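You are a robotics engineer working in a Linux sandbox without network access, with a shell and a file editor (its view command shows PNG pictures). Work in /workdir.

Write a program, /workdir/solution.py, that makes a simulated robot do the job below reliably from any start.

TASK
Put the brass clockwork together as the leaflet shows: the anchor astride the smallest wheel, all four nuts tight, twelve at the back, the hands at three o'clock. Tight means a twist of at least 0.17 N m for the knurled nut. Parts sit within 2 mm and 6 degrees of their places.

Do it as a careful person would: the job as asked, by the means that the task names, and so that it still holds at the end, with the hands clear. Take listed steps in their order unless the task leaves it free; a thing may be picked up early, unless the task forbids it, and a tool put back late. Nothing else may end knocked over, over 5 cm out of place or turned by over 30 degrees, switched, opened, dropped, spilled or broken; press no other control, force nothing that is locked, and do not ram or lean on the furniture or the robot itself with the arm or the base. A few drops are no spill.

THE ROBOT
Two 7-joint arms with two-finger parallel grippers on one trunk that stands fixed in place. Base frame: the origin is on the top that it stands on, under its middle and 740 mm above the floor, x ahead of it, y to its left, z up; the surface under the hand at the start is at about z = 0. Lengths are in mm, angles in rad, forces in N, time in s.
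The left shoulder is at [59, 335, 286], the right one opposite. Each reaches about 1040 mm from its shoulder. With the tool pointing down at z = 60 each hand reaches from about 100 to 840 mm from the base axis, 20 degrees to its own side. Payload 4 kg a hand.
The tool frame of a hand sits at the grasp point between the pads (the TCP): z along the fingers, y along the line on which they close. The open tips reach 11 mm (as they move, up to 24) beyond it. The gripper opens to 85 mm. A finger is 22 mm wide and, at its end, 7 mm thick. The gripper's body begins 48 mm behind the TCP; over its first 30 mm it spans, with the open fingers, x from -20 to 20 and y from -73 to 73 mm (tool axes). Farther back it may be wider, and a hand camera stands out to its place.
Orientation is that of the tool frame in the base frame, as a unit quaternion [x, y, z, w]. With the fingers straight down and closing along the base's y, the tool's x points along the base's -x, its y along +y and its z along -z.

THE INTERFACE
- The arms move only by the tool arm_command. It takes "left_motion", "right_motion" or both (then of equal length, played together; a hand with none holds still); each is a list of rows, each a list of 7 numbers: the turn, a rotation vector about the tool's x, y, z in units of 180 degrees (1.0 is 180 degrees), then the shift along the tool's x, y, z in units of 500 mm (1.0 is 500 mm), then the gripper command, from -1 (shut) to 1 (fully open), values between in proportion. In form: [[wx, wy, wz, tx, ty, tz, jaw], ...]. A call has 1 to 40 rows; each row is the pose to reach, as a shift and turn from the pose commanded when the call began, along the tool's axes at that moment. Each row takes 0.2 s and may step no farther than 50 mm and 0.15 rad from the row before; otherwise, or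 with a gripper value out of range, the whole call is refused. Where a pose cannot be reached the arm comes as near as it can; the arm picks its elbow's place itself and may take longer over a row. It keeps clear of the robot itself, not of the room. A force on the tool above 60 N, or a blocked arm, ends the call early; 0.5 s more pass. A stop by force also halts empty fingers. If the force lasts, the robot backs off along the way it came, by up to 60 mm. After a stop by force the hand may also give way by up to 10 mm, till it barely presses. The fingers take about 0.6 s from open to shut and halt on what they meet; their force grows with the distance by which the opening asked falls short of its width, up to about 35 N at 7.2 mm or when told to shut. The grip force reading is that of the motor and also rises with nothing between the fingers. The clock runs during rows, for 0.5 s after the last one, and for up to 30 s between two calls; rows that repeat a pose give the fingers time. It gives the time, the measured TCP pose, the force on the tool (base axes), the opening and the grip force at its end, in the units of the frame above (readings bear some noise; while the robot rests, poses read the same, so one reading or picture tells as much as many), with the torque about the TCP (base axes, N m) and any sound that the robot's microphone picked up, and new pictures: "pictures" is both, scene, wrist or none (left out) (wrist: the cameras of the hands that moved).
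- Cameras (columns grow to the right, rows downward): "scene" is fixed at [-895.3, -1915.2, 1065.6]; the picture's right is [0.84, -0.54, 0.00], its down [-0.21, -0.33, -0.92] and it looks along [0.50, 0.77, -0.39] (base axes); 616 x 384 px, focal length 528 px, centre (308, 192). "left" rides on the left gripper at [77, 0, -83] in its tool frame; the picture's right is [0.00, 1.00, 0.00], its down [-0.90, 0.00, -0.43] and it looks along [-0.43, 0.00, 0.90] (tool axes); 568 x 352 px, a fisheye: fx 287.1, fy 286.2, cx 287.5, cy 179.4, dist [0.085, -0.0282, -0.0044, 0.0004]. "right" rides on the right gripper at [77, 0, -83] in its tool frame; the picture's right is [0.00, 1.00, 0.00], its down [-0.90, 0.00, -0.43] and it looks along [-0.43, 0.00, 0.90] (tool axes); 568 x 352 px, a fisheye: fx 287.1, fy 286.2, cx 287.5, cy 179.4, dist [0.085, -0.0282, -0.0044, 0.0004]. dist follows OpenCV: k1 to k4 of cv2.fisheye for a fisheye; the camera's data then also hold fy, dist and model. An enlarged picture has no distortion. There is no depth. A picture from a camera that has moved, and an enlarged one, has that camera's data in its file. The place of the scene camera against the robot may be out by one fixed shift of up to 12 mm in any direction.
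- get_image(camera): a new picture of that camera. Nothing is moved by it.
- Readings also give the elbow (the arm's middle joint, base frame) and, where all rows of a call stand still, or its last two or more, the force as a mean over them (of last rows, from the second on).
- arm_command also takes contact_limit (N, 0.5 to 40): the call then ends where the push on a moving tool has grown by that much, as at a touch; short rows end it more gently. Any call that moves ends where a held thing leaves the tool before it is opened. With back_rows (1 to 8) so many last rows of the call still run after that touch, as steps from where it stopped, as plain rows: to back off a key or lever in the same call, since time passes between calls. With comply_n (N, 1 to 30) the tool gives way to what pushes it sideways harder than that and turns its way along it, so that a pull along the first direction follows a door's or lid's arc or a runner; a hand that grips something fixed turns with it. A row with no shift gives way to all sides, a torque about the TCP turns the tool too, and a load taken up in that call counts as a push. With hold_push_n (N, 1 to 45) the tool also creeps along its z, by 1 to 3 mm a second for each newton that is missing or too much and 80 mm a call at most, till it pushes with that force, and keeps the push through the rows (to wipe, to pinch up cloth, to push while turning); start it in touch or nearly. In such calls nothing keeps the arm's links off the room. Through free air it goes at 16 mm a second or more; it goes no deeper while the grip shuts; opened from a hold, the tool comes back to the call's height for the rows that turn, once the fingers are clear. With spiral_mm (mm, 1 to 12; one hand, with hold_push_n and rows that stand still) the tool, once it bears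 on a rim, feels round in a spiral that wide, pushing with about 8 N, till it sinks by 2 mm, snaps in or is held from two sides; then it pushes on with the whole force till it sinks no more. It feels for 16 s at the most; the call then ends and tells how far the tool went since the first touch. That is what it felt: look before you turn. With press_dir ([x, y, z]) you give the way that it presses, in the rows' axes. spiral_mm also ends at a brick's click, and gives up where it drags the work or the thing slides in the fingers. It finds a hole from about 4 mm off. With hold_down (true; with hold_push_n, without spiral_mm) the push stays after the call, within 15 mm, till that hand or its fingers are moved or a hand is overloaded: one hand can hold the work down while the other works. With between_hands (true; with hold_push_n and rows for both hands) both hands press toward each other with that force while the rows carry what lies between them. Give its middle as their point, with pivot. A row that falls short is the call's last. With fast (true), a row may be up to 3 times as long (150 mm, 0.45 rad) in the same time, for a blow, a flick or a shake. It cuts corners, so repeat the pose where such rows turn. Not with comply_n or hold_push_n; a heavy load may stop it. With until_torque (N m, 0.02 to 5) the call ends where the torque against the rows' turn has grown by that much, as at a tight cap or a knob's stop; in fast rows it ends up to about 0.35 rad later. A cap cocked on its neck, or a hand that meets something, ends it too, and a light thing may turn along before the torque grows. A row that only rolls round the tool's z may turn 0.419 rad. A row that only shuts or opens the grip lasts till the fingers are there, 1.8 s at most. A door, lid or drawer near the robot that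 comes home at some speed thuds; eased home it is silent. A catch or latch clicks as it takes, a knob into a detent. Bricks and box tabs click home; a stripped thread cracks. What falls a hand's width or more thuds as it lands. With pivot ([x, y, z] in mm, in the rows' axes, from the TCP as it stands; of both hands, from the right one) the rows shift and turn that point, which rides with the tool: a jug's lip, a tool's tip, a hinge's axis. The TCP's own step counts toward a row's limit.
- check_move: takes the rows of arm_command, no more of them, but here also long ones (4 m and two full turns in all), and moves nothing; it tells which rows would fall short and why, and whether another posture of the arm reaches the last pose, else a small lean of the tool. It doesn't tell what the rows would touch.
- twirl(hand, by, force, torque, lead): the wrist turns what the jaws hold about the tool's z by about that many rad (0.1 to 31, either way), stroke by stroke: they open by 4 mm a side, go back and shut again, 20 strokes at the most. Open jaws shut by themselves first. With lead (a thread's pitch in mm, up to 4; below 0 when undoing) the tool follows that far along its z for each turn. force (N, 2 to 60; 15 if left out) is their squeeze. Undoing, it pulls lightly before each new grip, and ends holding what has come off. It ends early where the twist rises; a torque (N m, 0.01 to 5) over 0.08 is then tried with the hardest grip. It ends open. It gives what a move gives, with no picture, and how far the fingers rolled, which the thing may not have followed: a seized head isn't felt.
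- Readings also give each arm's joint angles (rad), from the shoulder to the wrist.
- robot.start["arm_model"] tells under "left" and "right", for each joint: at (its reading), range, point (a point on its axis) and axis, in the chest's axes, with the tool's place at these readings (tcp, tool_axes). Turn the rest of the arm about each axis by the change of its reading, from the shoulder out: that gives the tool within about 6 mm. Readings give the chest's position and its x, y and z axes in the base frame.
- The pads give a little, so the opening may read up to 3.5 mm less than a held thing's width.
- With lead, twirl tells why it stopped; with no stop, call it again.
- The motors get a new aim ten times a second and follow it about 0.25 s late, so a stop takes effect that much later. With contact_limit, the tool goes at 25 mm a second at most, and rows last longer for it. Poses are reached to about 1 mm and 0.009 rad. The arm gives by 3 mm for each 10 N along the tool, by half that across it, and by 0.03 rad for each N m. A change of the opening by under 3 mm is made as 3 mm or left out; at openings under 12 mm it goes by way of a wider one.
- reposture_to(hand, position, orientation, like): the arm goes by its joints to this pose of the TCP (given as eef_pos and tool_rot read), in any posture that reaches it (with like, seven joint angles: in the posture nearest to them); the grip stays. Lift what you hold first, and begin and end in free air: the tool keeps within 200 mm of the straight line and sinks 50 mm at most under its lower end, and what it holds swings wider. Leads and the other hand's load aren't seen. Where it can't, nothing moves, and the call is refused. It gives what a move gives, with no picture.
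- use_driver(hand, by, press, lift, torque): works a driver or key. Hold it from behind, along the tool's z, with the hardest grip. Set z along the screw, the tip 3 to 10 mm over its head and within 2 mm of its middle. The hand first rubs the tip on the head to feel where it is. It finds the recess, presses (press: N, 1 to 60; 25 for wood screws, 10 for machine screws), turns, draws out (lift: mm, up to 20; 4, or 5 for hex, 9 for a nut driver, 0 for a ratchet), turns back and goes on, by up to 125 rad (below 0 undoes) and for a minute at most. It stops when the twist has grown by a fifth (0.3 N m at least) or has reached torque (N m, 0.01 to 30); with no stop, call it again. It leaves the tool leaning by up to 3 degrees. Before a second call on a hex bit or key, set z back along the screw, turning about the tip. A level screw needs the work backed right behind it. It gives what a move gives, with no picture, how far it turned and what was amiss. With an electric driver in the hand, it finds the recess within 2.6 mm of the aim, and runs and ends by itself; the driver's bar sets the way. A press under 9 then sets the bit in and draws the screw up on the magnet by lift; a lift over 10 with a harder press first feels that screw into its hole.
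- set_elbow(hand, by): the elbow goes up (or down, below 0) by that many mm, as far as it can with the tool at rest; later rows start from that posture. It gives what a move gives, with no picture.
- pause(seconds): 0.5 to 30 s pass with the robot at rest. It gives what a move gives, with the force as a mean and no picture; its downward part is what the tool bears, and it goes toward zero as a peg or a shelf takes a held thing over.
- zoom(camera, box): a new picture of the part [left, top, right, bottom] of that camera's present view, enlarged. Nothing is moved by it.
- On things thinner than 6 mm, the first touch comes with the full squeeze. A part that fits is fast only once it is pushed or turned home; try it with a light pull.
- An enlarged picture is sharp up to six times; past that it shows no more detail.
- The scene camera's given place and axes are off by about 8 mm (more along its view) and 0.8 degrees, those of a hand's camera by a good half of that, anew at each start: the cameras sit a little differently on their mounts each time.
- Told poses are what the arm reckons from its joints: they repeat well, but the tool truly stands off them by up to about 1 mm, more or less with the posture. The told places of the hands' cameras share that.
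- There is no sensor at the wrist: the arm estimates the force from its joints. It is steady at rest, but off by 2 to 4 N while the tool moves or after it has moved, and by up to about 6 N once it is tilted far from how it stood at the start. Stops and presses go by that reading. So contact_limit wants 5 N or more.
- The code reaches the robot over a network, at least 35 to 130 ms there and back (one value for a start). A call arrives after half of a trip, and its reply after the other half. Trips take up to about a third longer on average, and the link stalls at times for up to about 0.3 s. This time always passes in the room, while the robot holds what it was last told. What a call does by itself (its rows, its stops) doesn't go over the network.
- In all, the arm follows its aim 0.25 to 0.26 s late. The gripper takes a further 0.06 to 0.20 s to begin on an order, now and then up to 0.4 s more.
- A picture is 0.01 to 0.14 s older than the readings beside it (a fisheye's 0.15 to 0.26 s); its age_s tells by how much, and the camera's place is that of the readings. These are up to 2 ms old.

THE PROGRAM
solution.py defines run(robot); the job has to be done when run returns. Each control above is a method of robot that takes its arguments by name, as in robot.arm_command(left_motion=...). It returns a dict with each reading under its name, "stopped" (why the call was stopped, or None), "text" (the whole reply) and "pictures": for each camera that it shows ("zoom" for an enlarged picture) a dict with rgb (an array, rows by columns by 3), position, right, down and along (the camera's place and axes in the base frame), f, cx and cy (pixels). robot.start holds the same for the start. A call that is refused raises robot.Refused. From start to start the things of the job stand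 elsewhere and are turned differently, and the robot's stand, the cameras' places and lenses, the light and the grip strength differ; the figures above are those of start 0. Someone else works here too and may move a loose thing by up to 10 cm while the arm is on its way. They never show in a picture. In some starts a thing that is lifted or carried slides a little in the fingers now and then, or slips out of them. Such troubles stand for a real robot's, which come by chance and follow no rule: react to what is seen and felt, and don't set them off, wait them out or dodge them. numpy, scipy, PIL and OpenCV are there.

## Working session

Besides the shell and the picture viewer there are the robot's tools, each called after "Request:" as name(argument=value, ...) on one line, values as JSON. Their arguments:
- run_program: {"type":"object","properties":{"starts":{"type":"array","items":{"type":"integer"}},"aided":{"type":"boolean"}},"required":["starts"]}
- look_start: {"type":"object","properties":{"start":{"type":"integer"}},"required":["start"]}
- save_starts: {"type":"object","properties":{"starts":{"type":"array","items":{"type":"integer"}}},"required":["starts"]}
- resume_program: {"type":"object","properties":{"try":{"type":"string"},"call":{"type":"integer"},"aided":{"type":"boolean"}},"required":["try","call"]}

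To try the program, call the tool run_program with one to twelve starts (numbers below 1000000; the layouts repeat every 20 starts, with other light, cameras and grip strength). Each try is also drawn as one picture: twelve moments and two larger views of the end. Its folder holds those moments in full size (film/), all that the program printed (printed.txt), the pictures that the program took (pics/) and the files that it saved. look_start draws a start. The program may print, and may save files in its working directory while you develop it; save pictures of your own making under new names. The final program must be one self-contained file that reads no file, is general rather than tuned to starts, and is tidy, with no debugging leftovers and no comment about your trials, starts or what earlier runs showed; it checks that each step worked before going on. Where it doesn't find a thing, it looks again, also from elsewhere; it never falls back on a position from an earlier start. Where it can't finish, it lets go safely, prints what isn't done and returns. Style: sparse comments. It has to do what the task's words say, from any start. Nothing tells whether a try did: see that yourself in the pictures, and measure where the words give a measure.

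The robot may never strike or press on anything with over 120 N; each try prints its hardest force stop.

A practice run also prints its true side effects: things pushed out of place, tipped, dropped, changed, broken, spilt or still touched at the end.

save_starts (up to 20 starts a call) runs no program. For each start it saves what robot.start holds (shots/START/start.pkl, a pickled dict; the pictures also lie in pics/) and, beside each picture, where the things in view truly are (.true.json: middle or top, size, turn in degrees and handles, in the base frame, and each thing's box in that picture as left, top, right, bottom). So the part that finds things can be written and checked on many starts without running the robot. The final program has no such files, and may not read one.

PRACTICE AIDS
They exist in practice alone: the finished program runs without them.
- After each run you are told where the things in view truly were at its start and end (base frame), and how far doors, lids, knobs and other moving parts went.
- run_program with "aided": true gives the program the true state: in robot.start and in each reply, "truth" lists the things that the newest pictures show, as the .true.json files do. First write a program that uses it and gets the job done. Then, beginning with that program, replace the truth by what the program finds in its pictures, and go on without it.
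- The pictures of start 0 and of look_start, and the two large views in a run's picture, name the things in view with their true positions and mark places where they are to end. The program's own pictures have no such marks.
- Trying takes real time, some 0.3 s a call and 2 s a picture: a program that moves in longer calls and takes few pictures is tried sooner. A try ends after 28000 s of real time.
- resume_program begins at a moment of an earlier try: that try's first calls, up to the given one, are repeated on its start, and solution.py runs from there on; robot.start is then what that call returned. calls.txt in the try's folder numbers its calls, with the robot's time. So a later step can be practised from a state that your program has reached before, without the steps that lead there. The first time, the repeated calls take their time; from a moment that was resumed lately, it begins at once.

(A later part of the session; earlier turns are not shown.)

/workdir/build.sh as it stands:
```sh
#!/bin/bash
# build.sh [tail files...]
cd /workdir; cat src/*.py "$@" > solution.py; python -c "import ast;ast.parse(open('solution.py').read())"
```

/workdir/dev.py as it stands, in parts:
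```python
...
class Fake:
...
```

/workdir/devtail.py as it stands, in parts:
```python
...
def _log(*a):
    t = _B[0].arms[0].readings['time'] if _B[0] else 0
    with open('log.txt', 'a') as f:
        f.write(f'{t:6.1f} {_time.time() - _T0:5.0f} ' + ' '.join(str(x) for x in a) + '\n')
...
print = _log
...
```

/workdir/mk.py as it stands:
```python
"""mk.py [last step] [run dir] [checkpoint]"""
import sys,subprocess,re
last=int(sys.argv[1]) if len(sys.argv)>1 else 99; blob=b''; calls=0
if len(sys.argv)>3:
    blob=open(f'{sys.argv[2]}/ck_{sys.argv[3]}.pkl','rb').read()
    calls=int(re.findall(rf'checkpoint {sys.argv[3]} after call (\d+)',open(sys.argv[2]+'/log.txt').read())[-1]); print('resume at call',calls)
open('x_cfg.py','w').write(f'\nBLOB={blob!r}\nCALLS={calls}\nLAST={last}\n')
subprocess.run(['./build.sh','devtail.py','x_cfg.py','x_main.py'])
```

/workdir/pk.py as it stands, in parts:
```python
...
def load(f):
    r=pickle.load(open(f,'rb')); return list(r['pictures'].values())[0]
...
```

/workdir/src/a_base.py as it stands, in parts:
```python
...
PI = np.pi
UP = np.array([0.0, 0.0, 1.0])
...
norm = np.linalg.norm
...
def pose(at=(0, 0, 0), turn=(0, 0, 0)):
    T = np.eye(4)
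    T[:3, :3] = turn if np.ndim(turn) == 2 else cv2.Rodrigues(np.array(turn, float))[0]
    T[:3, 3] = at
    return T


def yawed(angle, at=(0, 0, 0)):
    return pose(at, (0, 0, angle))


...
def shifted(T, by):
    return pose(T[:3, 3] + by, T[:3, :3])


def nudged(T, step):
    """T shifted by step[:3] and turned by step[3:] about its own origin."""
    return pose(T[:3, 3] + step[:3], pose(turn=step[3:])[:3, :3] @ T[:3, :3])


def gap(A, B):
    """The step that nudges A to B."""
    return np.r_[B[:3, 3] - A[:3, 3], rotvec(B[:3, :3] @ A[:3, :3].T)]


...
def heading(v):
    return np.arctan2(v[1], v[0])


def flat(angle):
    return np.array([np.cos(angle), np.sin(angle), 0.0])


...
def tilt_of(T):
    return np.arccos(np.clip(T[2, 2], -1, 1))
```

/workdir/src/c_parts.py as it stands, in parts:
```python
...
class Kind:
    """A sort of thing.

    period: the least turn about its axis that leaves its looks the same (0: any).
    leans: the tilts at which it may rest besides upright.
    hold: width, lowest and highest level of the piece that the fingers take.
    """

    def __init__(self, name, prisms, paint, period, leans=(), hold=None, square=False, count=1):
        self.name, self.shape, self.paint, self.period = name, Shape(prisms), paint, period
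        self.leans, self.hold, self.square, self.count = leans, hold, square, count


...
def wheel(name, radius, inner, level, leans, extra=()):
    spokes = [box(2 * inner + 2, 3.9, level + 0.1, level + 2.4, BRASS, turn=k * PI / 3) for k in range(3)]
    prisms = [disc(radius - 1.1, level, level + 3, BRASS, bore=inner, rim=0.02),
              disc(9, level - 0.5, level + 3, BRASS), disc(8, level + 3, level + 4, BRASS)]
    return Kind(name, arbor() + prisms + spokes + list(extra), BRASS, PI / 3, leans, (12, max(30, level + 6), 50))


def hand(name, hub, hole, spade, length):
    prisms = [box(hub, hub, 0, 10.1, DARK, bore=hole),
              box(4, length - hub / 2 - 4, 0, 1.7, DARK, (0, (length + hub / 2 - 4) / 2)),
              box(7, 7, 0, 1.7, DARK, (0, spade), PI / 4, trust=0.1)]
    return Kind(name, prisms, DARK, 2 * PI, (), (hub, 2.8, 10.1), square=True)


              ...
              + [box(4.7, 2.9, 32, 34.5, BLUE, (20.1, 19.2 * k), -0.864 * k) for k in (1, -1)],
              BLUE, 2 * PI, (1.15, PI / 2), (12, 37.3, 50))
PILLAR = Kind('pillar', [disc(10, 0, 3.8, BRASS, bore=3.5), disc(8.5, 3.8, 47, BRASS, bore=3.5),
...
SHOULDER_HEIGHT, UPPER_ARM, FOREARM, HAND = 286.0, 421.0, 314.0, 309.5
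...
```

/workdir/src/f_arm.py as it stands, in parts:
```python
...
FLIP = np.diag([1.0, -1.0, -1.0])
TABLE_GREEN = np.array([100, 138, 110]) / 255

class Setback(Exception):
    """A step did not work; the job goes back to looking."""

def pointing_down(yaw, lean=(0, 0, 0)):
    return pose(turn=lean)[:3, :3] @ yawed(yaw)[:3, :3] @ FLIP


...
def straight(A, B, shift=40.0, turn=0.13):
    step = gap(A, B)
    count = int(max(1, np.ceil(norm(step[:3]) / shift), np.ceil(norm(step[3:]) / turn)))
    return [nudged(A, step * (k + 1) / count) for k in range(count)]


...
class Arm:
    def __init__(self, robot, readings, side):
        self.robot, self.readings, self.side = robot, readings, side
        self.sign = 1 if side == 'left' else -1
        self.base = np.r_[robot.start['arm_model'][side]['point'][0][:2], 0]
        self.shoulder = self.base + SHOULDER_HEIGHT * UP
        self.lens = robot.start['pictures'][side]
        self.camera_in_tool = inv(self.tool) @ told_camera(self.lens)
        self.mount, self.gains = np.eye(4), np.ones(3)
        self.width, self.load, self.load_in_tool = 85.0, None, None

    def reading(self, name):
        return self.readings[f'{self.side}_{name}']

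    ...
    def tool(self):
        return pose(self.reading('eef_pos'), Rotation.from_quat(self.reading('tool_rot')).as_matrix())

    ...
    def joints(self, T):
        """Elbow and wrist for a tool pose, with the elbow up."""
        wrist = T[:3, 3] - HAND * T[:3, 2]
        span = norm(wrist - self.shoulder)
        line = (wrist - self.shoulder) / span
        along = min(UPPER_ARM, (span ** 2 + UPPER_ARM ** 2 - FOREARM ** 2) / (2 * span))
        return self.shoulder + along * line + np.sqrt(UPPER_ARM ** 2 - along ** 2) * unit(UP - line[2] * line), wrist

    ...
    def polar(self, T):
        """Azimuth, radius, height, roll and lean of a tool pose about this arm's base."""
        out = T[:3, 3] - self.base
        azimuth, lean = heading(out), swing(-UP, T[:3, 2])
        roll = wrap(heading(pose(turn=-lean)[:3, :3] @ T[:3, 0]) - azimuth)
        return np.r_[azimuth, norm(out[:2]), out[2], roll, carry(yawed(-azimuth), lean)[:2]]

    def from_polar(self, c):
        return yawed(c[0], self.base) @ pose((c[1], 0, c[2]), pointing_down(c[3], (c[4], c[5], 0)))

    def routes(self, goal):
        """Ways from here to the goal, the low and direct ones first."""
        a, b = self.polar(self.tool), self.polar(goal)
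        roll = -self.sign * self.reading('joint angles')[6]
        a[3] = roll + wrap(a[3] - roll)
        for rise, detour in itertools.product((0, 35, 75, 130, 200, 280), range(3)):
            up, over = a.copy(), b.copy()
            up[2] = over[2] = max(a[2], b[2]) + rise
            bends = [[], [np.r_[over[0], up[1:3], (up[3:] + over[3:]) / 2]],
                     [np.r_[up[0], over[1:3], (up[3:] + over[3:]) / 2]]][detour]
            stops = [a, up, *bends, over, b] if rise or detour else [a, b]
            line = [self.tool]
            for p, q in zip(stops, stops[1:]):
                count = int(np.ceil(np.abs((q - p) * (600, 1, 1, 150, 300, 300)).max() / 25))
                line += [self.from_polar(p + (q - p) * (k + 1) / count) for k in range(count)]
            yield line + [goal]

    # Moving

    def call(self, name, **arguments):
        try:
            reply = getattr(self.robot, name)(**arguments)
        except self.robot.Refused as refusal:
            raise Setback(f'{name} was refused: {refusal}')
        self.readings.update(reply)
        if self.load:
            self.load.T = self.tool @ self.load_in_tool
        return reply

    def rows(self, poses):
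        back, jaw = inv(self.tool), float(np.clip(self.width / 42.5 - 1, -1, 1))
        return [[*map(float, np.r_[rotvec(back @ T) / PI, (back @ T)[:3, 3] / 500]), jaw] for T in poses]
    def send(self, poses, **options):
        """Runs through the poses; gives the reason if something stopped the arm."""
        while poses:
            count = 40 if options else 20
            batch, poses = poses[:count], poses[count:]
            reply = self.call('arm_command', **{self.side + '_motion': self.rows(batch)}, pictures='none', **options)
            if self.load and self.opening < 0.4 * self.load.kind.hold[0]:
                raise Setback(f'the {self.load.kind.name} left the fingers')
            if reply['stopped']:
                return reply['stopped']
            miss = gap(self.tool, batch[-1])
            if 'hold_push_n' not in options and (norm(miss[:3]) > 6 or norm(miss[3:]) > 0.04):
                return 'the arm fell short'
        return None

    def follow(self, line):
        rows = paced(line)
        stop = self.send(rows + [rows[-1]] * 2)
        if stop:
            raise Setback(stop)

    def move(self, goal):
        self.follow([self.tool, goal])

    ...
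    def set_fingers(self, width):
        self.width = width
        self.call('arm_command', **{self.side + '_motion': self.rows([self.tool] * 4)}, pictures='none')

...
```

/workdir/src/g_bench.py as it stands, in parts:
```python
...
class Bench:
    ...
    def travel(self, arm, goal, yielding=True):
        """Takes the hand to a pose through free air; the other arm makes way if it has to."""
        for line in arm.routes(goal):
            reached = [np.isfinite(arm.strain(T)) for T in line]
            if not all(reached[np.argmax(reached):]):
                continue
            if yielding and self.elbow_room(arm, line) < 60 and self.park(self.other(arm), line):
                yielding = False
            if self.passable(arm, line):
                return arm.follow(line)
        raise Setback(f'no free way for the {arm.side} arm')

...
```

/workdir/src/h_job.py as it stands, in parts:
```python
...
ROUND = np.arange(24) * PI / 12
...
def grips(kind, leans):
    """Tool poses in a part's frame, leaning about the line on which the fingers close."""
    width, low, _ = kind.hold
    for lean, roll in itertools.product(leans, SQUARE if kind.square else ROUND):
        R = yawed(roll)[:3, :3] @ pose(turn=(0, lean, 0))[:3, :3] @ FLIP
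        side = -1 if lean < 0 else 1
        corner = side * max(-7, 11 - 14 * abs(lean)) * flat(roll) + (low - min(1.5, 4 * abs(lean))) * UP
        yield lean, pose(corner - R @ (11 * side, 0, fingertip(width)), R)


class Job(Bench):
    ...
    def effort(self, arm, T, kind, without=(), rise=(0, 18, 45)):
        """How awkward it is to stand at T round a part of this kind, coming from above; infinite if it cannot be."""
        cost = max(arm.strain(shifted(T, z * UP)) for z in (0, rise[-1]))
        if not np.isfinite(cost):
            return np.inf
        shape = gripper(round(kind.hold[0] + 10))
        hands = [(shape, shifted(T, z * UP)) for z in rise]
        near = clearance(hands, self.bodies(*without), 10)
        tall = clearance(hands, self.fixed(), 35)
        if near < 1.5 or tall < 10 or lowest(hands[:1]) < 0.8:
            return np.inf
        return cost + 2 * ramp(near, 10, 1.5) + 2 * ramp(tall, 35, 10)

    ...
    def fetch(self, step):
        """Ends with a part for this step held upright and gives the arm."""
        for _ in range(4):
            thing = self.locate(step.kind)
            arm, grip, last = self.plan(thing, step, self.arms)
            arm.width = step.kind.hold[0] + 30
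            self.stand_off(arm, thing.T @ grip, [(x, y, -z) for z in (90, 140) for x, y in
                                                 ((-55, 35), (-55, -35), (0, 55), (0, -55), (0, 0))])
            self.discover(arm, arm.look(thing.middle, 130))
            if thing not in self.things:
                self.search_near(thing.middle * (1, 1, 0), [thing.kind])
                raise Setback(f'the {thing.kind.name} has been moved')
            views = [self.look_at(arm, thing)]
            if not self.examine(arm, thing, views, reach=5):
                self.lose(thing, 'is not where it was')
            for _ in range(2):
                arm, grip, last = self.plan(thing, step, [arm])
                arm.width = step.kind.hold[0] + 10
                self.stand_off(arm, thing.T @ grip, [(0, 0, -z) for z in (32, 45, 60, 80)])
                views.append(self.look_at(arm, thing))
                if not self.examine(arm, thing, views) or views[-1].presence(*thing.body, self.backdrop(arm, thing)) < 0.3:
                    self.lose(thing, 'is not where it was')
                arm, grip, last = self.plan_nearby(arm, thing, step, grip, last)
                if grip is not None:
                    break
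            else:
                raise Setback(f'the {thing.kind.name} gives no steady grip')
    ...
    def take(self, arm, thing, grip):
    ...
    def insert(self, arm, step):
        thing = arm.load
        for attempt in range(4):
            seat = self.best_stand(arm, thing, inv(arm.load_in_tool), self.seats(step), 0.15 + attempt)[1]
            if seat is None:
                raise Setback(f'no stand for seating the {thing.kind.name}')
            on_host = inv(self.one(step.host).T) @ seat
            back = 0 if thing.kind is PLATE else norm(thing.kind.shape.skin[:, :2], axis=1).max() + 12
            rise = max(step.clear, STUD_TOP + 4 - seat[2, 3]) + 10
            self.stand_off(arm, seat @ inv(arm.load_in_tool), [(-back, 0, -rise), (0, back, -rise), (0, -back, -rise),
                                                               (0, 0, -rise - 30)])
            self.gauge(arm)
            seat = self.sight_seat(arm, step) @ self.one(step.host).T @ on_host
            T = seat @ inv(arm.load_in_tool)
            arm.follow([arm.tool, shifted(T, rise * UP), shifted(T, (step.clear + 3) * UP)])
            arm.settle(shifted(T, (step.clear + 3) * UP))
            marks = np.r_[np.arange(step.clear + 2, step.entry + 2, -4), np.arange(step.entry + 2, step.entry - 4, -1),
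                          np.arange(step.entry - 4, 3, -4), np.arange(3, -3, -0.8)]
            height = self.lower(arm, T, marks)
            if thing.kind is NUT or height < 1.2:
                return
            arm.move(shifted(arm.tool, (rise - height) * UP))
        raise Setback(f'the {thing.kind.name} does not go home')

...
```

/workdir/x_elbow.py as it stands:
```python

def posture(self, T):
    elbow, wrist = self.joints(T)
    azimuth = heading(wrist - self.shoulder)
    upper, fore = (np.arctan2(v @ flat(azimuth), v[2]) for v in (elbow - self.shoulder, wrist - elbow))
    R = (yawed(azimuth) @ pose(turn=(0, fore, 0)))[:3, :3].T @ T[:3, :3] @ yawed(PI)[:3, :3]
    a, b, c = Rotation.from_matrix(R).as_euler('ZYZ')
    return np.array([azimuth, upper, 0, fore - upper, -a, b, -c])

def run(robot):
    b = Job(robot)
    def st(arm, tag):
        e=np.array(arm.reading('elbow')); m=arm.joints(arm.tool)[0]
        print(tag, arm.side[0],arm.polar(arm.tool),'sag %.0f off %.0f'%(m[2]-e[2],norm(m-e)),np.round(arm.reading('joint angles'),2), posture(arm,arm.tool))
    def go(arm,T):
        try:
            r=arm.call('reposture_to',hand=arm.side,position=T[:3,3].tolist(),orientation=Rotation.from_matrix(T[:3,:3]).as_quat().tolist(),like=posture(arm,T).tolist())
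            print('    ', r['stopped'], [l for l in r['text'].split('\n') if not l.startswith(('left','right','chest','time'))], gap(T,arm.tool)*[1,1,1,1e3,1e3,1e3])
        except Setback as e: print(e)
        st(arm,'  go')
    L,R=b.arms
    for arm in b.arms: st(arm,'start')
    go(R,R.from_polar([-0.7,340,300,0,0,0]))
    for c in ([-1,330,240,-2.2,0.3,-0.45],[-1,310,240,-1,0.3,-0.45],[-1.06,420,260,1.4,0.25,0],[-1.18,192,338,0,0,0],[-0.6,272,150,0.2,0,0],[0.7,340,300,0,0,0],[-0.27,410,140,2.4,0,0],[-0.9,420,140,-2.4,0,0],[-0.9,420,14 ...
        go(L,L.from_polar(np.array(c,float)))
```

```bash
cd /workdir && cut -c1-330 runs/014_start23/log.txt
```

```text
   0.0     0 start l [ -0.16 419.97 334.    -2.98   0.     0.  ] sag 21 off 113 [-0.5   0.42 -1.01  1.44  0.36  1.48  2.64] [-0.16  0.26  0.    1.46 -0.    1.41 -2.98]
   0.0     0 start r [  0.37 383.33 344.3    2.78   0.     0.  ] sag 7 off 68 [-0.28  0.26 -0.83  1.53  0.19  1.44  2.58] [ 0.37  0.17  0.    1.55 -0.    1.42  2.78]
   8.1     4      None [] [-0.15 -0.37  0.1   0.69  1.88  4.  ]
   8.1     4   go r [ -0.7  340.12 300.1    0.01  -0.     0.  ] sag 0 off 3 [-0.66  0.1   0.05  1.78 -0.    1.26  0.02] [-0.7   0.1   0.    1.78  0.    1.26  0.  ]
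   8.1     5 reposture_to was refused: it found no way there; nothing moved
   8.1     5   go l [ -0.16 419.97 333.9   -2.98   0.     0.  ] sag 20 off 113 [-0.51  0.42 -1.01  1.44  0.36  1.48  2.64] [-0.16  0.26  0.    1.46 -0.    1.41 -2.98]
  13.0     7      None [] [ 0.01 -0.04 -0.4   3.9  -0.42 -3.12]
  13.0     7   go l [ -1.   310.04 239.6   -1.     0.3   -0.45] sag 50 off 215 [-0.2  -0.49 -1.12  2.34 -0.29  0.56  1.24] [-1.46 -0.1   0.    2.36 -0.73  0.74 -0.03]
  13.0     7 reposture_to was refused: it found no way there; nothing moved
  13.0     7   go l [ -1.   310.04 239.6   -1.     0.3   -0.45] sag 50 off 215 [-0.2  -0.49 -1.12  2.34 -0.29  0.56  1.24] [-1.46 -0.1   0.    2.36 -0.73  0.74 -0.03]
  16.9     9      None [] [-0.64 -0.08  0.   -1.11 -1.66 -2.11]
  16.9     9   go l [ -1.18 191.83 338.     0.     0.    -0.  ] sag 52 off 256 [-0.32 -0.57 -0.73  1.97 -0.37  1.61  0.84] [-1.19 -0.29  0.    1.99 -0.    1.43  0.  ]
  21.3    12      None [] [-0.29  0.48 -0.4   0.4   1.96  1.29]
  21.3    12   go l [ -0.6  271.49 149.6    0.2   -0.     0.  ] sag 4 off 53 [ 0.05  0.22 -0.63  2.26  0.2   0.71 -0.42] [-0.6   0.17  0.    2.28  0.    0.69  0.2 ]
  25.4    14      None [] [-0.05 -0.03  0.   -1.88 -0.69  2.33]
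  25.4    14   go l [  0.7  339.94 300.     0.    -0.     0.  ] sag 1 off 21 [-0.06  0.1   0.72  1.8  -0.07  1.27  0.1 ] [0.7  0.1  0.   1.78 0.   1.26 0.  ]
  34.7    19      None [] [-0.15  0.16 -0.5  -1.75  0.97  5.56]
  34.7    19   go l [ -0.27 409.82 139.5    2.41  -0.     0.  ] sag 88 off 233 [-0.47  0.82 -1.24  1.86  0.86  1.13  3.06] [-0.27  0.45  0.    1.88  0.    0.81  2.4 ]
  52.5    29      None [] [ 0.02 -0.1   0.4   4.14  1.68 -5.72]
  52.5    29   go l [ -0.9  420.1  140.4   -2.41   0.     0.  ] sag 162 off 312 [-1.47 -1.02 -1.59  1.82 -1.03  1.43 -2.87] [-0.9   0.47  0.    1.84 -0.    0.83 -2.4 ]
  69.2    38      None [] [-0.38  0.1   0.2   0.    0.    1.08]
  69.2    38   go l [ -0.9  419.69 140.2    2.9    0.     0.  ] sag 68 off 203 [ 0.21  0.76 -1.12  1.83  0.78  1.08  2.65] [-0.9   0.46  0.    1.85 -0.    0.83  2.9 ]
  70.0    39      None [] [ 0.23 -0.47  0.4   1.67 -1.1  -0.55]
  70.0    39   go l [ -0.92 425.51 140.4    2.9    0.     0.  ] sag 70 off 204 [ 0.24  0.77 -1.12  1.8   0.79  1.09  2.66] [-0.92  0.48  0.    1.83 -0.    0.84  2.9 ]
  81.2    45      None [] [-0.52  0.05  0.2   2.73 -2.93 -1.36]
  81.2    45   go l [  1.5  300.01 300.2   -0.    -0.    -0.  ] sag 115 off 310 [ 0.48 -0.77  1.13  1.91  0.68  1.61 -0.96] [ 1.5   0.    0.    1.88  0.    1.25 -0.01]
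  89.9    50      None [] [-0.61  0.12 -0.2   1.13  1.65 -2.62]
  89.9    50   go l [ -1.2  599.66 199.8   -0.    -0.     0.  ] sag 85 off 179 [-1.54 -1.02 -1.9   1.01 -0.94  1.62  0.53] [-1.2   0.78  0.    1.04  0.    1.33 -0.  ]
  95.7    53      None [] [ 0.2  0.2  0.  -4.  -4.   4. ]
  95.7    53   go l [  0.  300.2 200.    0.   -0.   -0. ] sag 1 off 7 [-0.03  0.12 -0.02  2.11 -0.    0.9   0.  ] [ 0.    0.12  0.    2.11  0.01  0.9  -0.  ]
 101.3    57      None [] [-0.31  0.52 -0.5   0.61  4.43  1.81]
 101.3    57   go l [ -1.2 599.4 199.5   0.   -0.    0. ] sag 86 off 182 [-1.54 -1.02 -1.89  1.02 -0.95  1.62  0.53] [-1.2   0.78  0.    1.04  0.    1.33 -0.  ]
 101.3    57 reposture_to was refused: it found no way there; nothing moved
 101.3    57   go l [ -1.2 599.4 199.5   0.   -0.    0. ] sag 86 off 182 [-1.54 -1.02 -1.89  1.02 -0.95  1.62  0.53] [-1.2   0.78  0.    1.04  0.    1.33 -0.  ]
 101.3    57 reposture_to was refused: it found no way there; nothing moved
 101.3    57   go l [ -1.2 599.4 199.5   0.   -0.    0. ] sag 86 off 182 [-1.54 -1.02 -1.89  1.02 -0.95  1.62  0.53] [-1.2   0.78  0.    1.04  0.    1.33 -0.  ]
 106.9    60      None [] [-0.33 -0.13  0.   -0.99 -3.87 -3.05]
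 106.9    60   go l [ -0.5  399.77 200.    -0.     0.    -0.  ] sag 8 off 69 [ 0.09  0.39 -0.56  1.81  0.24  1.   -0.24] [-0.5   0.33  0.    1.83 -0.    0.98 -0.  ]
```

```bash
cd /workdir && sed -i 's/    return np.array(\[azimuth, upper, 0, fore - upper, -a, b, -c\])/    s = -self.sign\n    return np.array([s * azimuth, upper, 0, fore - upper, -s * a, b, -s * c])/' x_elbow.py && ./build.sh devtail.py x_elbow.py
```

```text
(no output)
```

Request:
run_program(starts=[23])

```text
start 23: the program ran to its end; ended at 106 s after 18 calls; force stops 0; side effects: none; picture: runs/015_start23/film.png
truly, at the start (base frame, mm): movement block middle [320.0, 0.0, 46.0], turned -90.0 degrees; great wheel middle [347.0, 183.0, 33.0], turned -85.0 degrees; centre wheel middle [512.0, 250.0, 25.0], turned 129.0 degrees; third wheel middle [159.0, 66.0, 25.0], turned 35.0 degrees; escape wheel middle [247.0, 242.0, 33.0], turned -85.0 degrees; anchor middle [187.0, 417.0, 25.0], turned 113.0 degrees; pillar middle [221.0, -157.0, 26.0], turned -142.0 degrees; pillar middle [166.0, -50.0, 26.0], turned 8.0 degrees; pillar middle [459.0, -80.0, 26.0], turned 168.0 degrees; pillar middle [285.0, -284.0, 26.0], turned 44.0 degrees; front plate middle [477.0, -214.0, 27.0], turned -98.0 degrees; clock face middle [503.0, 11.0, 7.0], turned -88.0 degrees; hour hand middle [442.0, 155.0, 5.0], turned 102.0 degrees; minute hand middle [490.0, 222.0, 5.0], turned -77.0 degrees; knurled nut middle [349.0, -129.0, 6.0], turned 99.0 degrees; knurled nut middle [287.0, -160.0, 6.0], turned 139.0 degrees
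truly, at the end (base frame, mm): movement block middle [320.0, 0.0, 46.0], turned -90.0 degrees; great wheel middle [347.0, 183.0, 33.0], turned -85.0 degrees; centre wheel middle [512.0, 250.0, 25.0], turned 129.0 degrees; third wheel middle [159.0, 66.0, 25.0], turned 35.0 degrees; escape wheel middle [247.0, 242.0, 33.0], turned -85.0 degrees; anchor middle [187.0, 417.0, 25.0], turned 113.0 degrees; pillar middle [221.0, -157.0, 26.0], turned -142.0 degrees; pillar middle [166.0, -50.0, 26.0], turned 8.0 degrees; pillar middle [459.0, -80.0, 26.0], turned 168.0 degrees; pillar middle [285.0, -284.0, 26.0], turned 44.0 degrees; front plate middle [477.0, -214.0, 27.0], turned -98.0 degrees; clock face middle [503.0, 11.0, 7.0], turned -88.0 degrees; hour hand middle [442.0, 155.0, 5.0], turned 102.0 degrees; minute hand middle [490.0, 222.0, 5.0], turned -77.0 degrees; knurled nut middle [349.0, -129.0, 6.0], turned 99.0 degrees; knurled nut middle [287.0, -160.0, 6.0], turned 139.0 degrees
```

```bash
cd /workdir && cut -c1-330 runs/015_start23/log.txt | grep -v None
```

```text
   0.0     0 start l [ -0.16 419.97 334.    -2.98   0.     0.  ] sag 21 off 113 [-0.5   0.42 -1.01  1.44  0.36  1.48  2.64] [0.16 0.26 0.   1.46 0.   1.41 2.98]
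   0.0     0 start r [  0.37 383.33 344.3    2.78   0.     0.  ] sag 7 off 68 [-0.28  0.26 -0.83  1.53  0.19  1.44  2.58] [ 0.37  0.17  0.    1.55 -0.    1.42  2.78]
   8.1     4   go r [ -0.7  340.28 300.1   -0.    -0.     0.  ] sag 0 off 3 [-0.66  0.1   0.05  1.78 -0.    1.27  0.01] [-0.7   0.1   0.    1.78  0.    1.26 -0.  ]
  13.7     8   go l [ -1.   329.65 240.2   -2.2    0.3   -0.45] sag 0 off 3 [ 1.34 -0.06 -0.07  2.32  0.72  0.7   1.27] [ 1.42 -0.06  0.    2.33  0.73  0.71  1.25]
  18.1    10   go l [ -1.   309.87 240.    -1.     0.3   -0.45] sag 0 off 5 [ 1.46 -0.11  0.01  2.36  0.72  0.73  0.04] [ 1.46 -0.11  0.    2.36  0.72  0.73  0.03]
  23.7    14   go l [ -1.06 420.4  259.9    1.4    0.25   0.  ] sag 0 off 4 [ 1.25  0.34  0.02  1.64  0.25  1.23 -1.66] [ 1.24  0.34  0.    1.64  0.26  1.23 -1.67]
  29.3    17   go l [ -1.18 191.99 337.7   -0.01   0.     0.  ] sag 1 off 6 [ 1.2  -0.29  0.01  1.99  0.01  1.44 -0.  ] [ 1.19 -0.29  0.    1.99  0.    1.44 -0.  ]
  32.2    19   go l [ -0.6  271.98 149.8    0.2    0.     0.  ] sag -0 off 2 [ 0.65  0.17  0.06  2.28 -0.02  0.7  -0.18] [ 0.6   0.17  0.    2.28  0.    0.7  -0.21]
  36.3    22   go l [  0.7  339.82 299.8   -0.    -0.    -0.  ] sag -0 off 3 [-0.64  0.09  0.08  1.78 -0.01  1.26  0.02] [-0.7   0.1   0.    1.79 -0.    1.26  0.  ]
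  43.9    26   go l [ -0.27 410.01 140.1    2.4    0.    -0.  ] sag -0 off 2 [ 0.3   0.44  0.04  1.88 -0.02  0.81 -2.38] [ 0.27  0.45  0.    1.88  0.01  0.81 -2.41]
  58.4    34   go l [ -0.9  419.39 139.7   -2.4    0.    -0.  ] sag -0 off 3 [ 0.92  0.46  0.03  1.86 -0.01  0.82  2.41] [0.9  0.46 0.   1.85 0.   0.82 2.39]
  74.4    42   go l [ -0.9  419.7  139.9    2.89   0.     0.  ] sag 0 off 3 [ 0.92  0.46  0.02  1.85 -0.01  0.83 -2.88] [ 0.9   0.47  0.    1.85  0.    0.83 -2.9 ]
  75.3    43   go l [ -0.92 425.63 140.1    2.9    0.     0.  ] sag 0 off 4 [ 0.93  0.48  0.02  1.83 -0.01  0.84 -2.89] [ 0.92  0.48  0.    1.83  0.01  0.84 -2.91]
  84.3    47   go l [  1.5  300.37 300.4    0.     0.     0.  ] sag -0 off 6 [-1.16 -0.01  0.34  1.89  0.01  1.26 -0.  ] [-1.5   0.    0.    1.88  0.    1.26 -0.01]
  91.4    51   go l [ -1.2  599.75 199.7    0.     0.     0.  ] sag -0 off 9 [ 1.19  0.78 -0.02  1.04  0.01  1.32 -0.01] [ 1.2   0.78  0.    1.04  0.    1.33 -0.  ]
  95.2    54   go l [  0.  300.4 200.4  -0.    0.   -0. ] sag 0 off 2 [ 0.06  0.12  0.07  2.11 -0.01  0.91  0.02] [ 0.    0.13  0.    2.11  0.    0.9  -0.  ]
  98.9    56   go l [ -1.2  600.33 199.9    0.    -0.     0.  ] sag -0 off 11 [ 1.18  0.78 -0.04  1.03  0.02  1.33 -0.01] [ 1.2   0.78  0.    1.03 -0.    1.33 -0.  ]
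 103.0    58   go l [ -1.2  260.21 119.6    0.    -0.     0.  ] sag 0 off 12 [ 1.13  0.23 -0.07  2.36  0.02  0.56 -0.02] [ 1.2   0.23  0.    2.36 -0.01  0.55  0.01]
 103.0    58 reposture_to was refused: it found no way there; nothing moved
 103.0    58   go l [ -1.2  260.21 119.6    0.    -0.     0.  ] sag 0 off 12 [ 1.13  0.23 -0.07  2.36  0.02  0.56 -0.02] [ 1.2   0.23  0.    2.36 -0.01  0.55  0.01]
 105.6    59   go l [ -0.5  399.97 199.7    0.    -0.01   0.  ] sag -0 off 5 [ 0.5   0.34  0.01  1.82 -0.01  0.99  0.01] [ 0.49  0.34  0.    1.82 -0.01  0.99  0.01]
```

```bash
cd /workdir && python - <<'E'
s=open('src/f_arm.py').read()
a=s.index("    def routes(self, goal):"); b=s.index("    # Moving")
s=s[:a]+'''    def posture(self, T):
        """The joint angles for a tool pose, with the elbow up."""
        elbow, wrist = self.joints(T)
        azimuth = heading(wrist - self.shoulder)
        upper, fore = (np.arctan2(v @ flat(azimuth), v[2]) for v in (elbow - self.shoulder, wrist - elbow))
        R = (yawed(azimuth) @ pose(turn=(0, fore, 0)))[:3, :3].T @ (T @ yawed(PI))[:3, :3]
        a, b, c = heading(R[:, 2]), tilt_of(R), heading(R[2] * (-1, 1, 0))
        return self.mirror * (azimuth, upper, 0, fore - upper, -a, b, -c)

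    def tool_at(self, angles):
        T = pose(self.shoulder)
        for angle, axis, length in zip(angles * self.mirror, JOINT_AXES, (0, UPPER_ARM, 0, FOREARM, 0, HAND, 0)):
            T = T @ pose(turn=angle * axis) @ pose(length * UP)
        return T @ yawed(PI)

    def legs(self, stops):
        """Lines of poses through the stops, each with whether the joints sweep it or the tool goes straight."""
        drift = self.reading('joint angles') - self.posture(self.tool)
        for A, B in zip([self.tool, *stops], stops):
            a, b = self.posture(A) + drift, self.posture(B)
            turn = self.posture(B) - self.posture(A)
            if np.abs(turn[::2]).max() < 0.05 or np.abs(b - a)[::2].max() < 0.45:
                yield False, straight(A, B, 25)
                continue
            drift, off = 0, gap(self.tool_at(a), A)
            pieces = int(abs(b[0] - a[0]) / 1.2) + 1
            count = int(np.abs((b - a) * (24, 24, 8, 16, 8, 12, 6)).max() / pieces) + 1
            for shares in np.linspace(0, 1, pieces * count + 1)[1:].reshape(pieces, count):
                yield True, [nudged(self.tool_at(a + (b - a) * s), off * (1 - s)) for s in shares]

    def routes(self, goal):
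        """Ways from here to the goal, the low and direct ones first."""
        yield list(self.legs([goal]))
        for rise, detour in itertools.product((0, 35, 75, 130, 200, 280), range(4)):
            level = max(self.tool[2, 3], goal[2, 3]) + rise
            up, over = (shifted(T, (level - T[2, 3]) * UP) for T in (self.tool, goal))
            a, b = self.polar(up), self.polar(over)
            bends = [[], [np.r_[b[0], a[1:]]], [np.r_[a[0], b[1:]]], [np.r_[c[0], 280, c[2:]] for c in (a, b)]][detour]
            stops = [up, *map(self.from_polar, bends), over, goal]
            yield list(self.legs([B for A, B in zip([self.tool, *stops], stops) if norm(gap(A, B) * GRAIN) > 2]))

'''+s[b:]
s=s.replace('''TABLE_GREEN =''','''JOINT_AXES = np.array([(0, 0, 1)] + [(0, 1, 0), (0, 0, -1)] * 3)
GRAIN = np.array([1, 1, 1, 300, 300, 300])
TABLE_GREEN =''')
s=s.replace('''        self.base = np.r_''','''        self.mirror = np.array([-self.sign, 1] * 3 + [-self.sign])
        self.base = np.r_''')
s=s.replace('''            if self.load and self.opening < 0.4 * self.load.kind.hold[0]:
                raise Setback(f'the {self.load.kind.name} left the fingers')
            if reply''','''            if reply''')
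s=s.replace('''        if self.load:
            self.load.T = self.tool @ self.load_in_tool
        return reply
''','''        if self.load:
            self.load.T = self.tool @ self.load_in_tool
            if self.opening < 0.4 * self.load.kind.hold[0]:
                raise Setback(f'the {self.load.kind.name} left the fingers')
        return reply
''')
s=s.replace('''    def move(self, goal):''','''    def sweep(self, line):
        """Goes by the joints to the line's end, which also keeps the elbow up."""
        T = line[-1]
        try:
            stop = self.call('reposture_to', hand=self.side, position=T[:3, 3].tolist(), like=self.posture(T).tolist(),
                             orientation=Rotation.from_matrix(T[:3, :3]).as_quat().tolist())['stopped']
        except Refusal:
            return self.follow([self.tool, *line])
        if stop:
            raise Setback(stop)

    def move(self, goal):''')
s=s.replace('''def pointing_down(''','''class Refusal(Setback):
    """The robot would not take an order; nothing has moved."""


def pointing_down(''')
s=s.replace("raise Setback(f'{name} was refused: {refusal}')","raise Refusal(f'{name} was refused: {refusal}')")
open('src/f_arm.py','w').write(s)
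s=open('src/g_bench.py').read()
s=s.replace('''        for line in arm.routes(goal):
            reached''','''        for legs in arm.routes(goal):
            line = [arm.tool] + [T for _, leg in legs for T in leg]
            reached''')
s=s.replace('''                return arm.follow(line)
''','''                for by_joints, leg in legs:
                    arm.sweep(leg) if by_joints else arm.move(leg[-1])
                return
''')
open('src/g_bench.py','w').write(s)

s=open('src/c_parts.py').read()
s=s.replace('''    hold: width, lowest and highest level of the piece that the fingers take.
''','''    hold: width, lowest and highest level of the piece that the fingers take; faces: how many ways they fit it.
''')
s=s.replace("hold=None, square=False, count=1)","hold=None, faces=24, count=1)").replace("self.leans, self.hold, self.square, self.count = leans, hold, square, count","self.leans, self.hold, self.faces, self.count = leans, hold, faces, count")
s=s.replace("square=True","faces=4").replace("(12, max(30, level + 6), 50))","(12, max(30, level + 6), 50), 6)").replace("(12, 37.3, 50))","(12, 37.3, 50), 6)")
open('src/c_parts.py','w').write(s)
s=open('src/h_job.py').read()
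s=s.replace("SQUARE if kind.square else ROUND","np.arange(kind.faces) * 2 * PI / kind.faces")
s=s.replace("arm.width = step.kind.hold[0] + 30\n","arm.set_fingers(step.kind.hold[0] + 12)\n").replace("                arm.width = step.kind.hold[0] + 10\n","")
s=s.replace("hold[0] + 10)","hold[0] + 12)").replace("height < 1.2","height < 2.2")
open('src/h_job.py','w').write(s)
E
cat >> devtail.py <<'E'
_call = Arm.call
def _c(self, name, **a):
    try:
        return _call(self, name, **a)
    except Refusal as e:
        _log('   !!', self.side, e, self.polar(self.tool), a.get('position')); raise
Arm.call = _c
_move = Arm.move
def _m(self, goal):
    g0 = gap(self.tool, goal)
    _move(self, goal)
    if VERBOSE: _log('      move', g0 * [1, 1, 1, 1e3, 1e3, 1e3], '->', gap(self.tool, goal) * [1, 1, 1, 1e3, 1e3, 1e3])
Arm.move = _m
VERBOSE = True
E
cat > t2.py <<'E'
from dev import *
b=Job(Fake(3))
for arm in b.arms:
    T=arm.from_polar(np.array([-1,330,240,-2.2,0.3,-0.45])); print(arm.posture(T), gap(arm.tool_at(arm.posture(T)),T))
    print(gap(arm.tool_at(np.array(arm.reading('joint angles'))),arm.tool))
    t=time.time(); r=list(arm.routes(T)); print(time.time()-t,[[(j,len(l)) for j,l in legs] for legs in r[:6]])
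E
python t2.py; python mk.py 11
```

```text
[ 1.42 -0.06 -0.    2.32  0.73  0.71  1.25] [ 0. -0. -0.  0.  0. -0.]
[-6.74 -0.28  0.66  0.    0.    0.  ]
0.23793458938598633 [[(True, 19), (True, 19)], [(True, 19), (True, 19), (False, 3)], [(True, 27), (True, 11), (False, 3)], [(True, 21), (True, 16), (False, 3)], [(False, 4), (True, 20), (True, 20), (False, 2), (False, 3)], [(False, 2), (True, 19), (True, 19), (False, 4)]]
[-1.42 -0.06  0.    2.32 -0.73  0.71 -1.25] [ 0.  0.  0.  0. -0. -0.]
[-8.72 -1.09  2.43  0.    0.    0.  ]
0.2680630683898926 [[(True, 16), (True, 16)], [(True, 16), (True, 16), (False, 4)], [(True, 22), (True, 26), (False, 4)], [(True, 24), (True, 18), (True, 18), (False, 4)], [(False, 6), (True, 18), (True, 18), (False, 2), (False, 4)], [(False, 2), (True, 16), (True, 16), (False, 5)]]
```

Request:
run_program(starts=[23,24])

```text
start 23: the program ran to its end; ended at 833 s after 412 calls; force stops 0; side effects: none; picture: runs/016_start23/film.png
truly, at the start (base frame, mm): movement block middle [320.0, 0.0, 46.0], turned -90.0 degrees; great wheel middle [347.0, 183.0, 33.0], turned -85.0 degrees; centre wheel middle [512.0, 250.0, 25.0], turned 129.0 degrees; third wheel middle [159.0, 66.0, 25.0], turned 35.0 degrees; escape wheel middle [247.0, 242.0, 33.0], turned -85.0 degrees; anchor middle [187.0, 417.0, 25.0], turned 113.0 degrees; pillar middle [221.0, -157.0, 26.0], turned -142.0 degrees; pillar middle [166.0, -50.0, 26.0], turned 8.0 degrees; pillar middle [459.0, -80.0, 26.0], turned 168.0 degrees; pillar middle [285.0, -284.0, 26.0], turned 44.0 degrees; front plate middle [477.0, -214.0, 27.0], turned -98.0 degrees; clock face middle [503.0, 11.0, 7.0], turned -88.0 degrees; hour hand middle [442.0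, 155.0, 5.0], turned 102.0 degrees; minute hand middle [490.0, 222.0, 5.0], turned -77.0 degrees; knurled nut middle [349.0, -129.0, 6.0], turned 99.0 degrees; knurled nut middle [287.0, -160.0, 6.0], turned 139.0 degrees
truly, at the end (base frame, mm): movement block middle [320.0, 0.0, 46.0], turned -90.0 degrees; great wheel middle [285.0, 28.0, 53.0], turned -105.0 degrees; centre wheel middle [320.0, 0.0, 53.0], turned 75.0 degrees; third wheel middle [340.0, -33.0, 53.0], turned 30.0 degrees; escape wheel middle [364.0, -9.0, 53.0], turned -120.0 degrees; anchor middle [368.0, 19.0, 53.0], turned -100.0 degrees; pillar middle [254.0, 66.0, 54.0], turned -112.0 degrees; pillar middle [386.0, 67.0, 54.0], turned -8.0 degrees; pillar middle [386.0, -66.0, 54.0], turned 118.0 degrees; pillar middle [255.0, -66.0, 54.0], turned 39.0 degrees; front plate middle [320.0, 0.0, 98.0], turned -90.0 degrees; clock face middle [503.0, 11.0, 7.0], turned -88.0 degrees; hour hand middle [442.0, 155.0, 5.0], turned 102.0 degrees; minute hand middle [490.0, 222.0, 5.0], turned -77.0 degrees; knurled nut middle [386.0, -66.0, 88.0], turned 53.0 degrees; knurled nut middle [287.0, -160.0, 6.0], turned 139.0 degrees

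start 24: the program ran to its end; ended at 639 s after 378 calls; force stops 0; side effects: none; picture: runs/016_start24/film.png
truly, at the start (base frame, mm): movement block middle [320.0, 0.0, 46.0], turned -90.0 degrees; great wheel middle [439.0, 178.0, 25.0], turned 11.0 degrees; centre wheel middle [472.0, 324.0, 25.0], turned 29.0 degrees; third wheel middle [338.0, 153.0, 33.0], turned -52.0 degrees; escape wheel middle [260.0, 265.0, 33.0], turned -90.0 degrees; anchor middle [328.0, 395.0, 25.0], turned 138.0 degrees; pillar middle [173.0, -68.0, 26.0], turned 173.0 degrees; pillar middle [134.0, -15.0, 26.0], turned -85.0 degrees; pillar middle [541.0, -164.0, 26.0], turned -14.0 degrees; pillar middle [274.0, -311.0, 26.0], turned -7.0 degrees; front plate middle [446.0, -309.0, 26.0], turned -102.0 degrees; clock face middle [497.0, 8.0, 7.0], turned -85.0 degrees; hour hand middle [523.0, 181.0, 5.0], turned -160.0 degrees; minute hand middle [573.0, 291.0, 5.0], turned -81.0 degrees; knurled nut middle [215.0, -199.0, 6.0], turned 51.0 degrees; knurled nut middle [306.0, -140.0, 6.0], turned -109.0 degrees
truly, at the end (base frame, mm): movement block middle [320.0, 0.0, 46.0], turned -90.0 degrees; great wheel middle [286.0, 29.0, 53.0], turned 15.0 degrees; centre wheel middle [320.0, 0.0, 53.0], turned 15.0 degrees; third wheel middle [340.0, -33.0, 53.0], turned -90.0 degrees; escape wheel middle [364.0, -9.0, 53.0], turned -120.0 degrees; anchor middle [368.0, 20.0, 53.0], turned -100.0 degrees; pillar middle [387.0, -65.0, 54.0], turned 112.0 degrees; pillar middle [386.0, 66.0, 54.0], turned -112.0 degrees; pillar middle [253.0, 66.0, 54.0], turned -8.0 degrees; pillar middle [254.0, -66.0, 54.0], turned -7.0 degrees; front plate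 middle [321.0, 0.0, 98.0], turned -90.0 degrees; clock face middle [497.0, 8.0, 7.0], turned -85.0 degrees; hour hand middle [523.0, 181.0, 5.0], turned -160.0 degrees; minute hand middle [573.0, 291.0, 5.0], turned -81.0 degrees; knurled nut middle [215.0, -199.0, 6.0], turned 51.0 degrees; knurled nut middle [211.0, -141.0, 6.0], turned -112.0 degrees
ble
    arm = self.fetch(step)
  File "solution.py", line 1406, in fetch
    self.lose(thing, 'is not where it was')
    ~~~~~~~~~^^^^^^^^^^^^^^^^^^^^^^^^^^^^^^
  File "solution.py", line 1382, in lose
    raise Setback(f'the {thing.kind.name} {why}')
<run_path>.Setback: the nut is not where it was
```

```bash
cd /workdir && grep -v '\[v0' runs/016_start23/log.txt | sed -n '22,60p' | cut -c1-200; for s in 23 24; do echo; grep -v '\[v[0-9]' runs/016_start$s/log.txt | grep -v ' move ' | tail -22 | cut -c1-220; done
```

```text
 119.7    94 == checkpoint 0 after call 51
 128.6   101 great wheel: share 0.85 moved [-0.31  0.82  1.85  5.68 14.32  0.4 ]
 131.1   102       move [ 66.93   8.84 -55.15   6.04  15.32   0.01] -> [-0.57 -0.36 -0.05 -1.32  0.56 -2.4 ]
 131.1   103 great wheel: share 0.72 moved [-0.02 -0.2   0.49  1.65 -1.4  -1.11]
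 132.9   104       move [-0.7  -0.67 -6.56  0.33 -0.83 -3.51] -> [ 0.4   0.13  0.74  0.33 -0.83 -3.51]
 134.2   104       move [ 0.4   0.13  0.74  0.33 -0.83 -3.51] -> [ 0.1   0.13 -0.56 -0.11 -2.81  6.68]
 135.6   105       move [ 0.1   0.13 -0.56 -0.11 -2.81  6.68] -> [-0.4  -0.67 -0.56  0.33 -0.84 -1.13]
 137.0   106       move [-0.4  -0.67 -0.56  0.33 -0.84 -1.13] -> [ 0.1   0.23  0.54  0.33 -0.84 -1.13]
 140.7   108       move [-0.06  0.53  0.04  0.33 -0.84 -1.13] -> [-0.46 -0.17  0.04  0.33 -0.84 -1.13]
 142.1   109       move [-0.46 -0.17  0.04  0.33 -0.84 -1.13] -> [ 0.04 -0.57  0.04  4.01  6.52  6.7 ]
 143.5   110       move [ 0.04 -0.57  0.04  4.01  6.52  6.7 ] -> [ 0.34  0.33  0.34 -7.49  0.9  -1.13]
 145.2   111 gripped 10.4 30.2 [1.3, -1.7, 1.3] [ 0.34  0.33  0.24 -0.01  0.   -0.  ]
 146.6   113       move [ 0.  0. 28.  0.  0.  0.] -> [ 0.3   0.2  -0.2   0.43  1.97 -1.94]
 148.2   114       move [ 0.    0.   41.79  0.    0.    0.  ] -> [-0.4   0.1  -0.31  0.    0.    0.  ]
 150.1   118 great wheel: share 0.78 moved [-0.    0.04 -0.51 -3.15 -2.    3.52]
 150.1   119 block: share 0.94 moved [ 1.84  1.01  0.61  0.58 -0.03  3.65]
 150.1   120 guide: share 0.66 moved [-0.07 -0.18  0.    0.   -0.    0.21]
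 154.0   123       move [-0.37  0.09  0.2  -3.36 -1.02  1.75] -> [-0.37  0.09  0.   -3.36 -1.02  1.75]
 155.4   125       move [-0.37  0.09  0.   -3.36 -1.02  1.75] -> [ 0.23 -0.51 -0.1   1.87  1.17 -4.54]
 156.8   126       move [ 0.23 -0.51 -0.1   1.87  1.17 -4.54] -> [ 0.23 -0.51  0.    1.87  1.18 -6.39]
 161.5   131 lowered stopped in row 21 (left hand): the force on the tool changed by as much as was asked; the commanded pose now lies on the row's line, as far along as the tool got [ 0.07 -0.29  1.4
 164.6   133       move [ 0.  0. 42.  0.  0.  0.] -> [ 0.4   0.2  -0.2   0.01  0.01 -2.61]
 164.6   134 great wheel: share 0.77 moved [-0.21 -0.6   0.78 -0.13 -1.46 -5.9 ]
 164.6   134 confirm True [-0.21 -0.6   0.78 -0.   -0.   -0.01]
 164.6   134 == checkpoint 1 after call 81
 168.8   139 centre wheel: share 0.80 moved [ 0.81 -1.05  3.1   1.1   9.46 -0.42]
 171.4   140       move [ 50.5   42.33 -54.45  -2.02   7.89  -0.99] -> [0.1  0.43 0.05 4.45 2.37 2.95]
 171.4   141 centre wheel: share 0.74 moved [ 0.24 -0.29  0.42 -4.22 -3.77 -1.79]
 173.2   142       move [-0.    0.53 -6.53  0.22 -1.4   1.17] -> [-0.2   0.03 -0.23  0.22 -1.39 -0.83]
 174.6   143       move [-0.2   0.03 -0.23  0.22 -1.39 -0.83] -> [-0.3   0.03 -0.23  0.22 -1.39 -0.83]
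 175.9   143       move [-0.3   0.03 -0.23  0.22 -1.39 -0.83] -> [-0.3   0.03 -0.23  0.22 -1.39 -0.83]
 177.3   144       move [-0.3   0.03 -0.23  0.22 -1.39 -0.83] -> [ 0.6  -0.37  0.67  0.22 -1.39 -0.83]
 181.1   146       move [-0.27  0.22 -0.33  0.22 -1.39 -0.83] -> [-0.17  0.22  0.17 -2.56  8.42 -0.81]
 182.4   147       move [-0.17  0.22  0.17 -2.56  8.42 -0.81] -> [ 0.23 -0.48 -0.43  2.53 -5.22 -0.84]
 183.8   147       move [ 0.23 -0.48 -0.43  2.53 -5.22 -0.84] -> [-0.57  0.02 -0.03 -2.08  2.43  3.17]
 185.6   149 gripped 10.4 30.0 [0.7, -4.6, 0.1] [-0.47  0.02  0.07 -0.    0.    0.  ]
 187.0   150       move [ 0.  0. 28.  0.  0.  0.] -> [0.3 0.4 0.2 0.  0.  0. ]
 188.6   152       move [ 0.    0.   50.66  0.    0.    0.  ] -> [-0.2  -0.1   0.16  0.    0.    0.  ]
 190.1   153       move [ 0.    0.   25.28  0.    0.    0.  ] -> [ 0.4   0.   -0.22  0.    0.    0.  ]

left_moment: [0.73, -0.21, -0.15]
left_grip_width: 28.3
left_finger_force: 0.0
left_joint angles: [-0.658, 0.096, 0.054, 1.782, -0.007, 1.265, 0.012]
left_elbow: [88.9, 359.1, 704.9]
right_eef_pos: [386.1, -67.1, 114.0]
right_tool_rot: [-0.614, 0.789, 0.006, 0.009]
right_wrist_force: [-0.1, -1.2, 1.2]
right_mean force: [-0.19, -1.23, 1.25]
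right_moment: [0.15, 0.07, 0.0]
right_grip_width: 35.1
right_finger_force: 0.1
right_joint angles: [1.08, 0.543, 0.588, 1.918, -0.435, 0.789, -2.07]
right_elbow: [169.1, -138.0, 643.9]
chest position: [0.1, 0.2, 285.8]
chest axes: [[1.0, 0.0, 0.0], [0.0, 1.0, 0.0], [0.0, 0.0, 1.0]]
fingers rolled: 5.847
strokes: 4
stopped: the twist at the wrist rose to the torque asked for {'stopped': 'the twist at the wrist rose to the torque asked for', 'time': 829.8, 'fingers rolled': 5.847, 'strokes': 4, 'pictures': {}}
 832.7   928 nut: share 0.70 moved [-1.08  0.    0.1  -1.51 -2.79  0.61]
 832.7   928 confirm True [-1.08  0.    0.1  -0.   -0.    0.  ]
 832.7   928 == checkpoint 11 after call 412

 606.8   528 front plate: share 0.90 moved [-0.02  0.19 -0.31  1.01  5.33 -0.11]
 606.8   529 block: share 0.97 moved [ 0.87 -0.93  0.03 -0.    0.   -4.47]
 606.8   529 guide: share 0.00 moved [0. 0. 0. 0. 0. 0.]
 616.5   540 lowered stopped in row 16 (right hand): the force on the tool changed by as much as was asked; the commanded pose now lies on the row's line, as far along as the tool got [ 0.4   0.04  0.58  0.   -0.   -0.  
 619.4   544 front plate: share 0.88 moved [ 0.34  0.37  0.61 -1.01  1.29 -0.66]
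 619.4   544 confirm True [ 0.34  0.37  0.61 -0.    0.   -0.  ]
 619.4   544 == checkpoint 10 after call 368
 632.0   552 nut: share 0.79 moved [-2.03  0.8   0.36 -0.7   3.11  0.01]
 634.2   554 nut: share 0.32 moved [-0.01 -0.   -0.01  0.15  0.67  0.02]
 638.5   558 Traceback (most recent call last):
  File "solution.py", line 1644, in run
    b.assemble(step)
    ~~~~~~~~~~^^^^^^
  File "solution.py", line 1537, in assemble
    arm = self.fetch(step)
  File "solution.py", line 1406, in fetch
    self.lose(thing, 'is not where it was')
    ~~~~~~~~~^^^^^^^^^^^^^^^^^^^^^^^^^^^^^^
  File "solution.py", line 1382, in lose
    raise Setback(f'the {thing.kind.name} {why}')
<run_path>.Setback: the nut is not where it was
```

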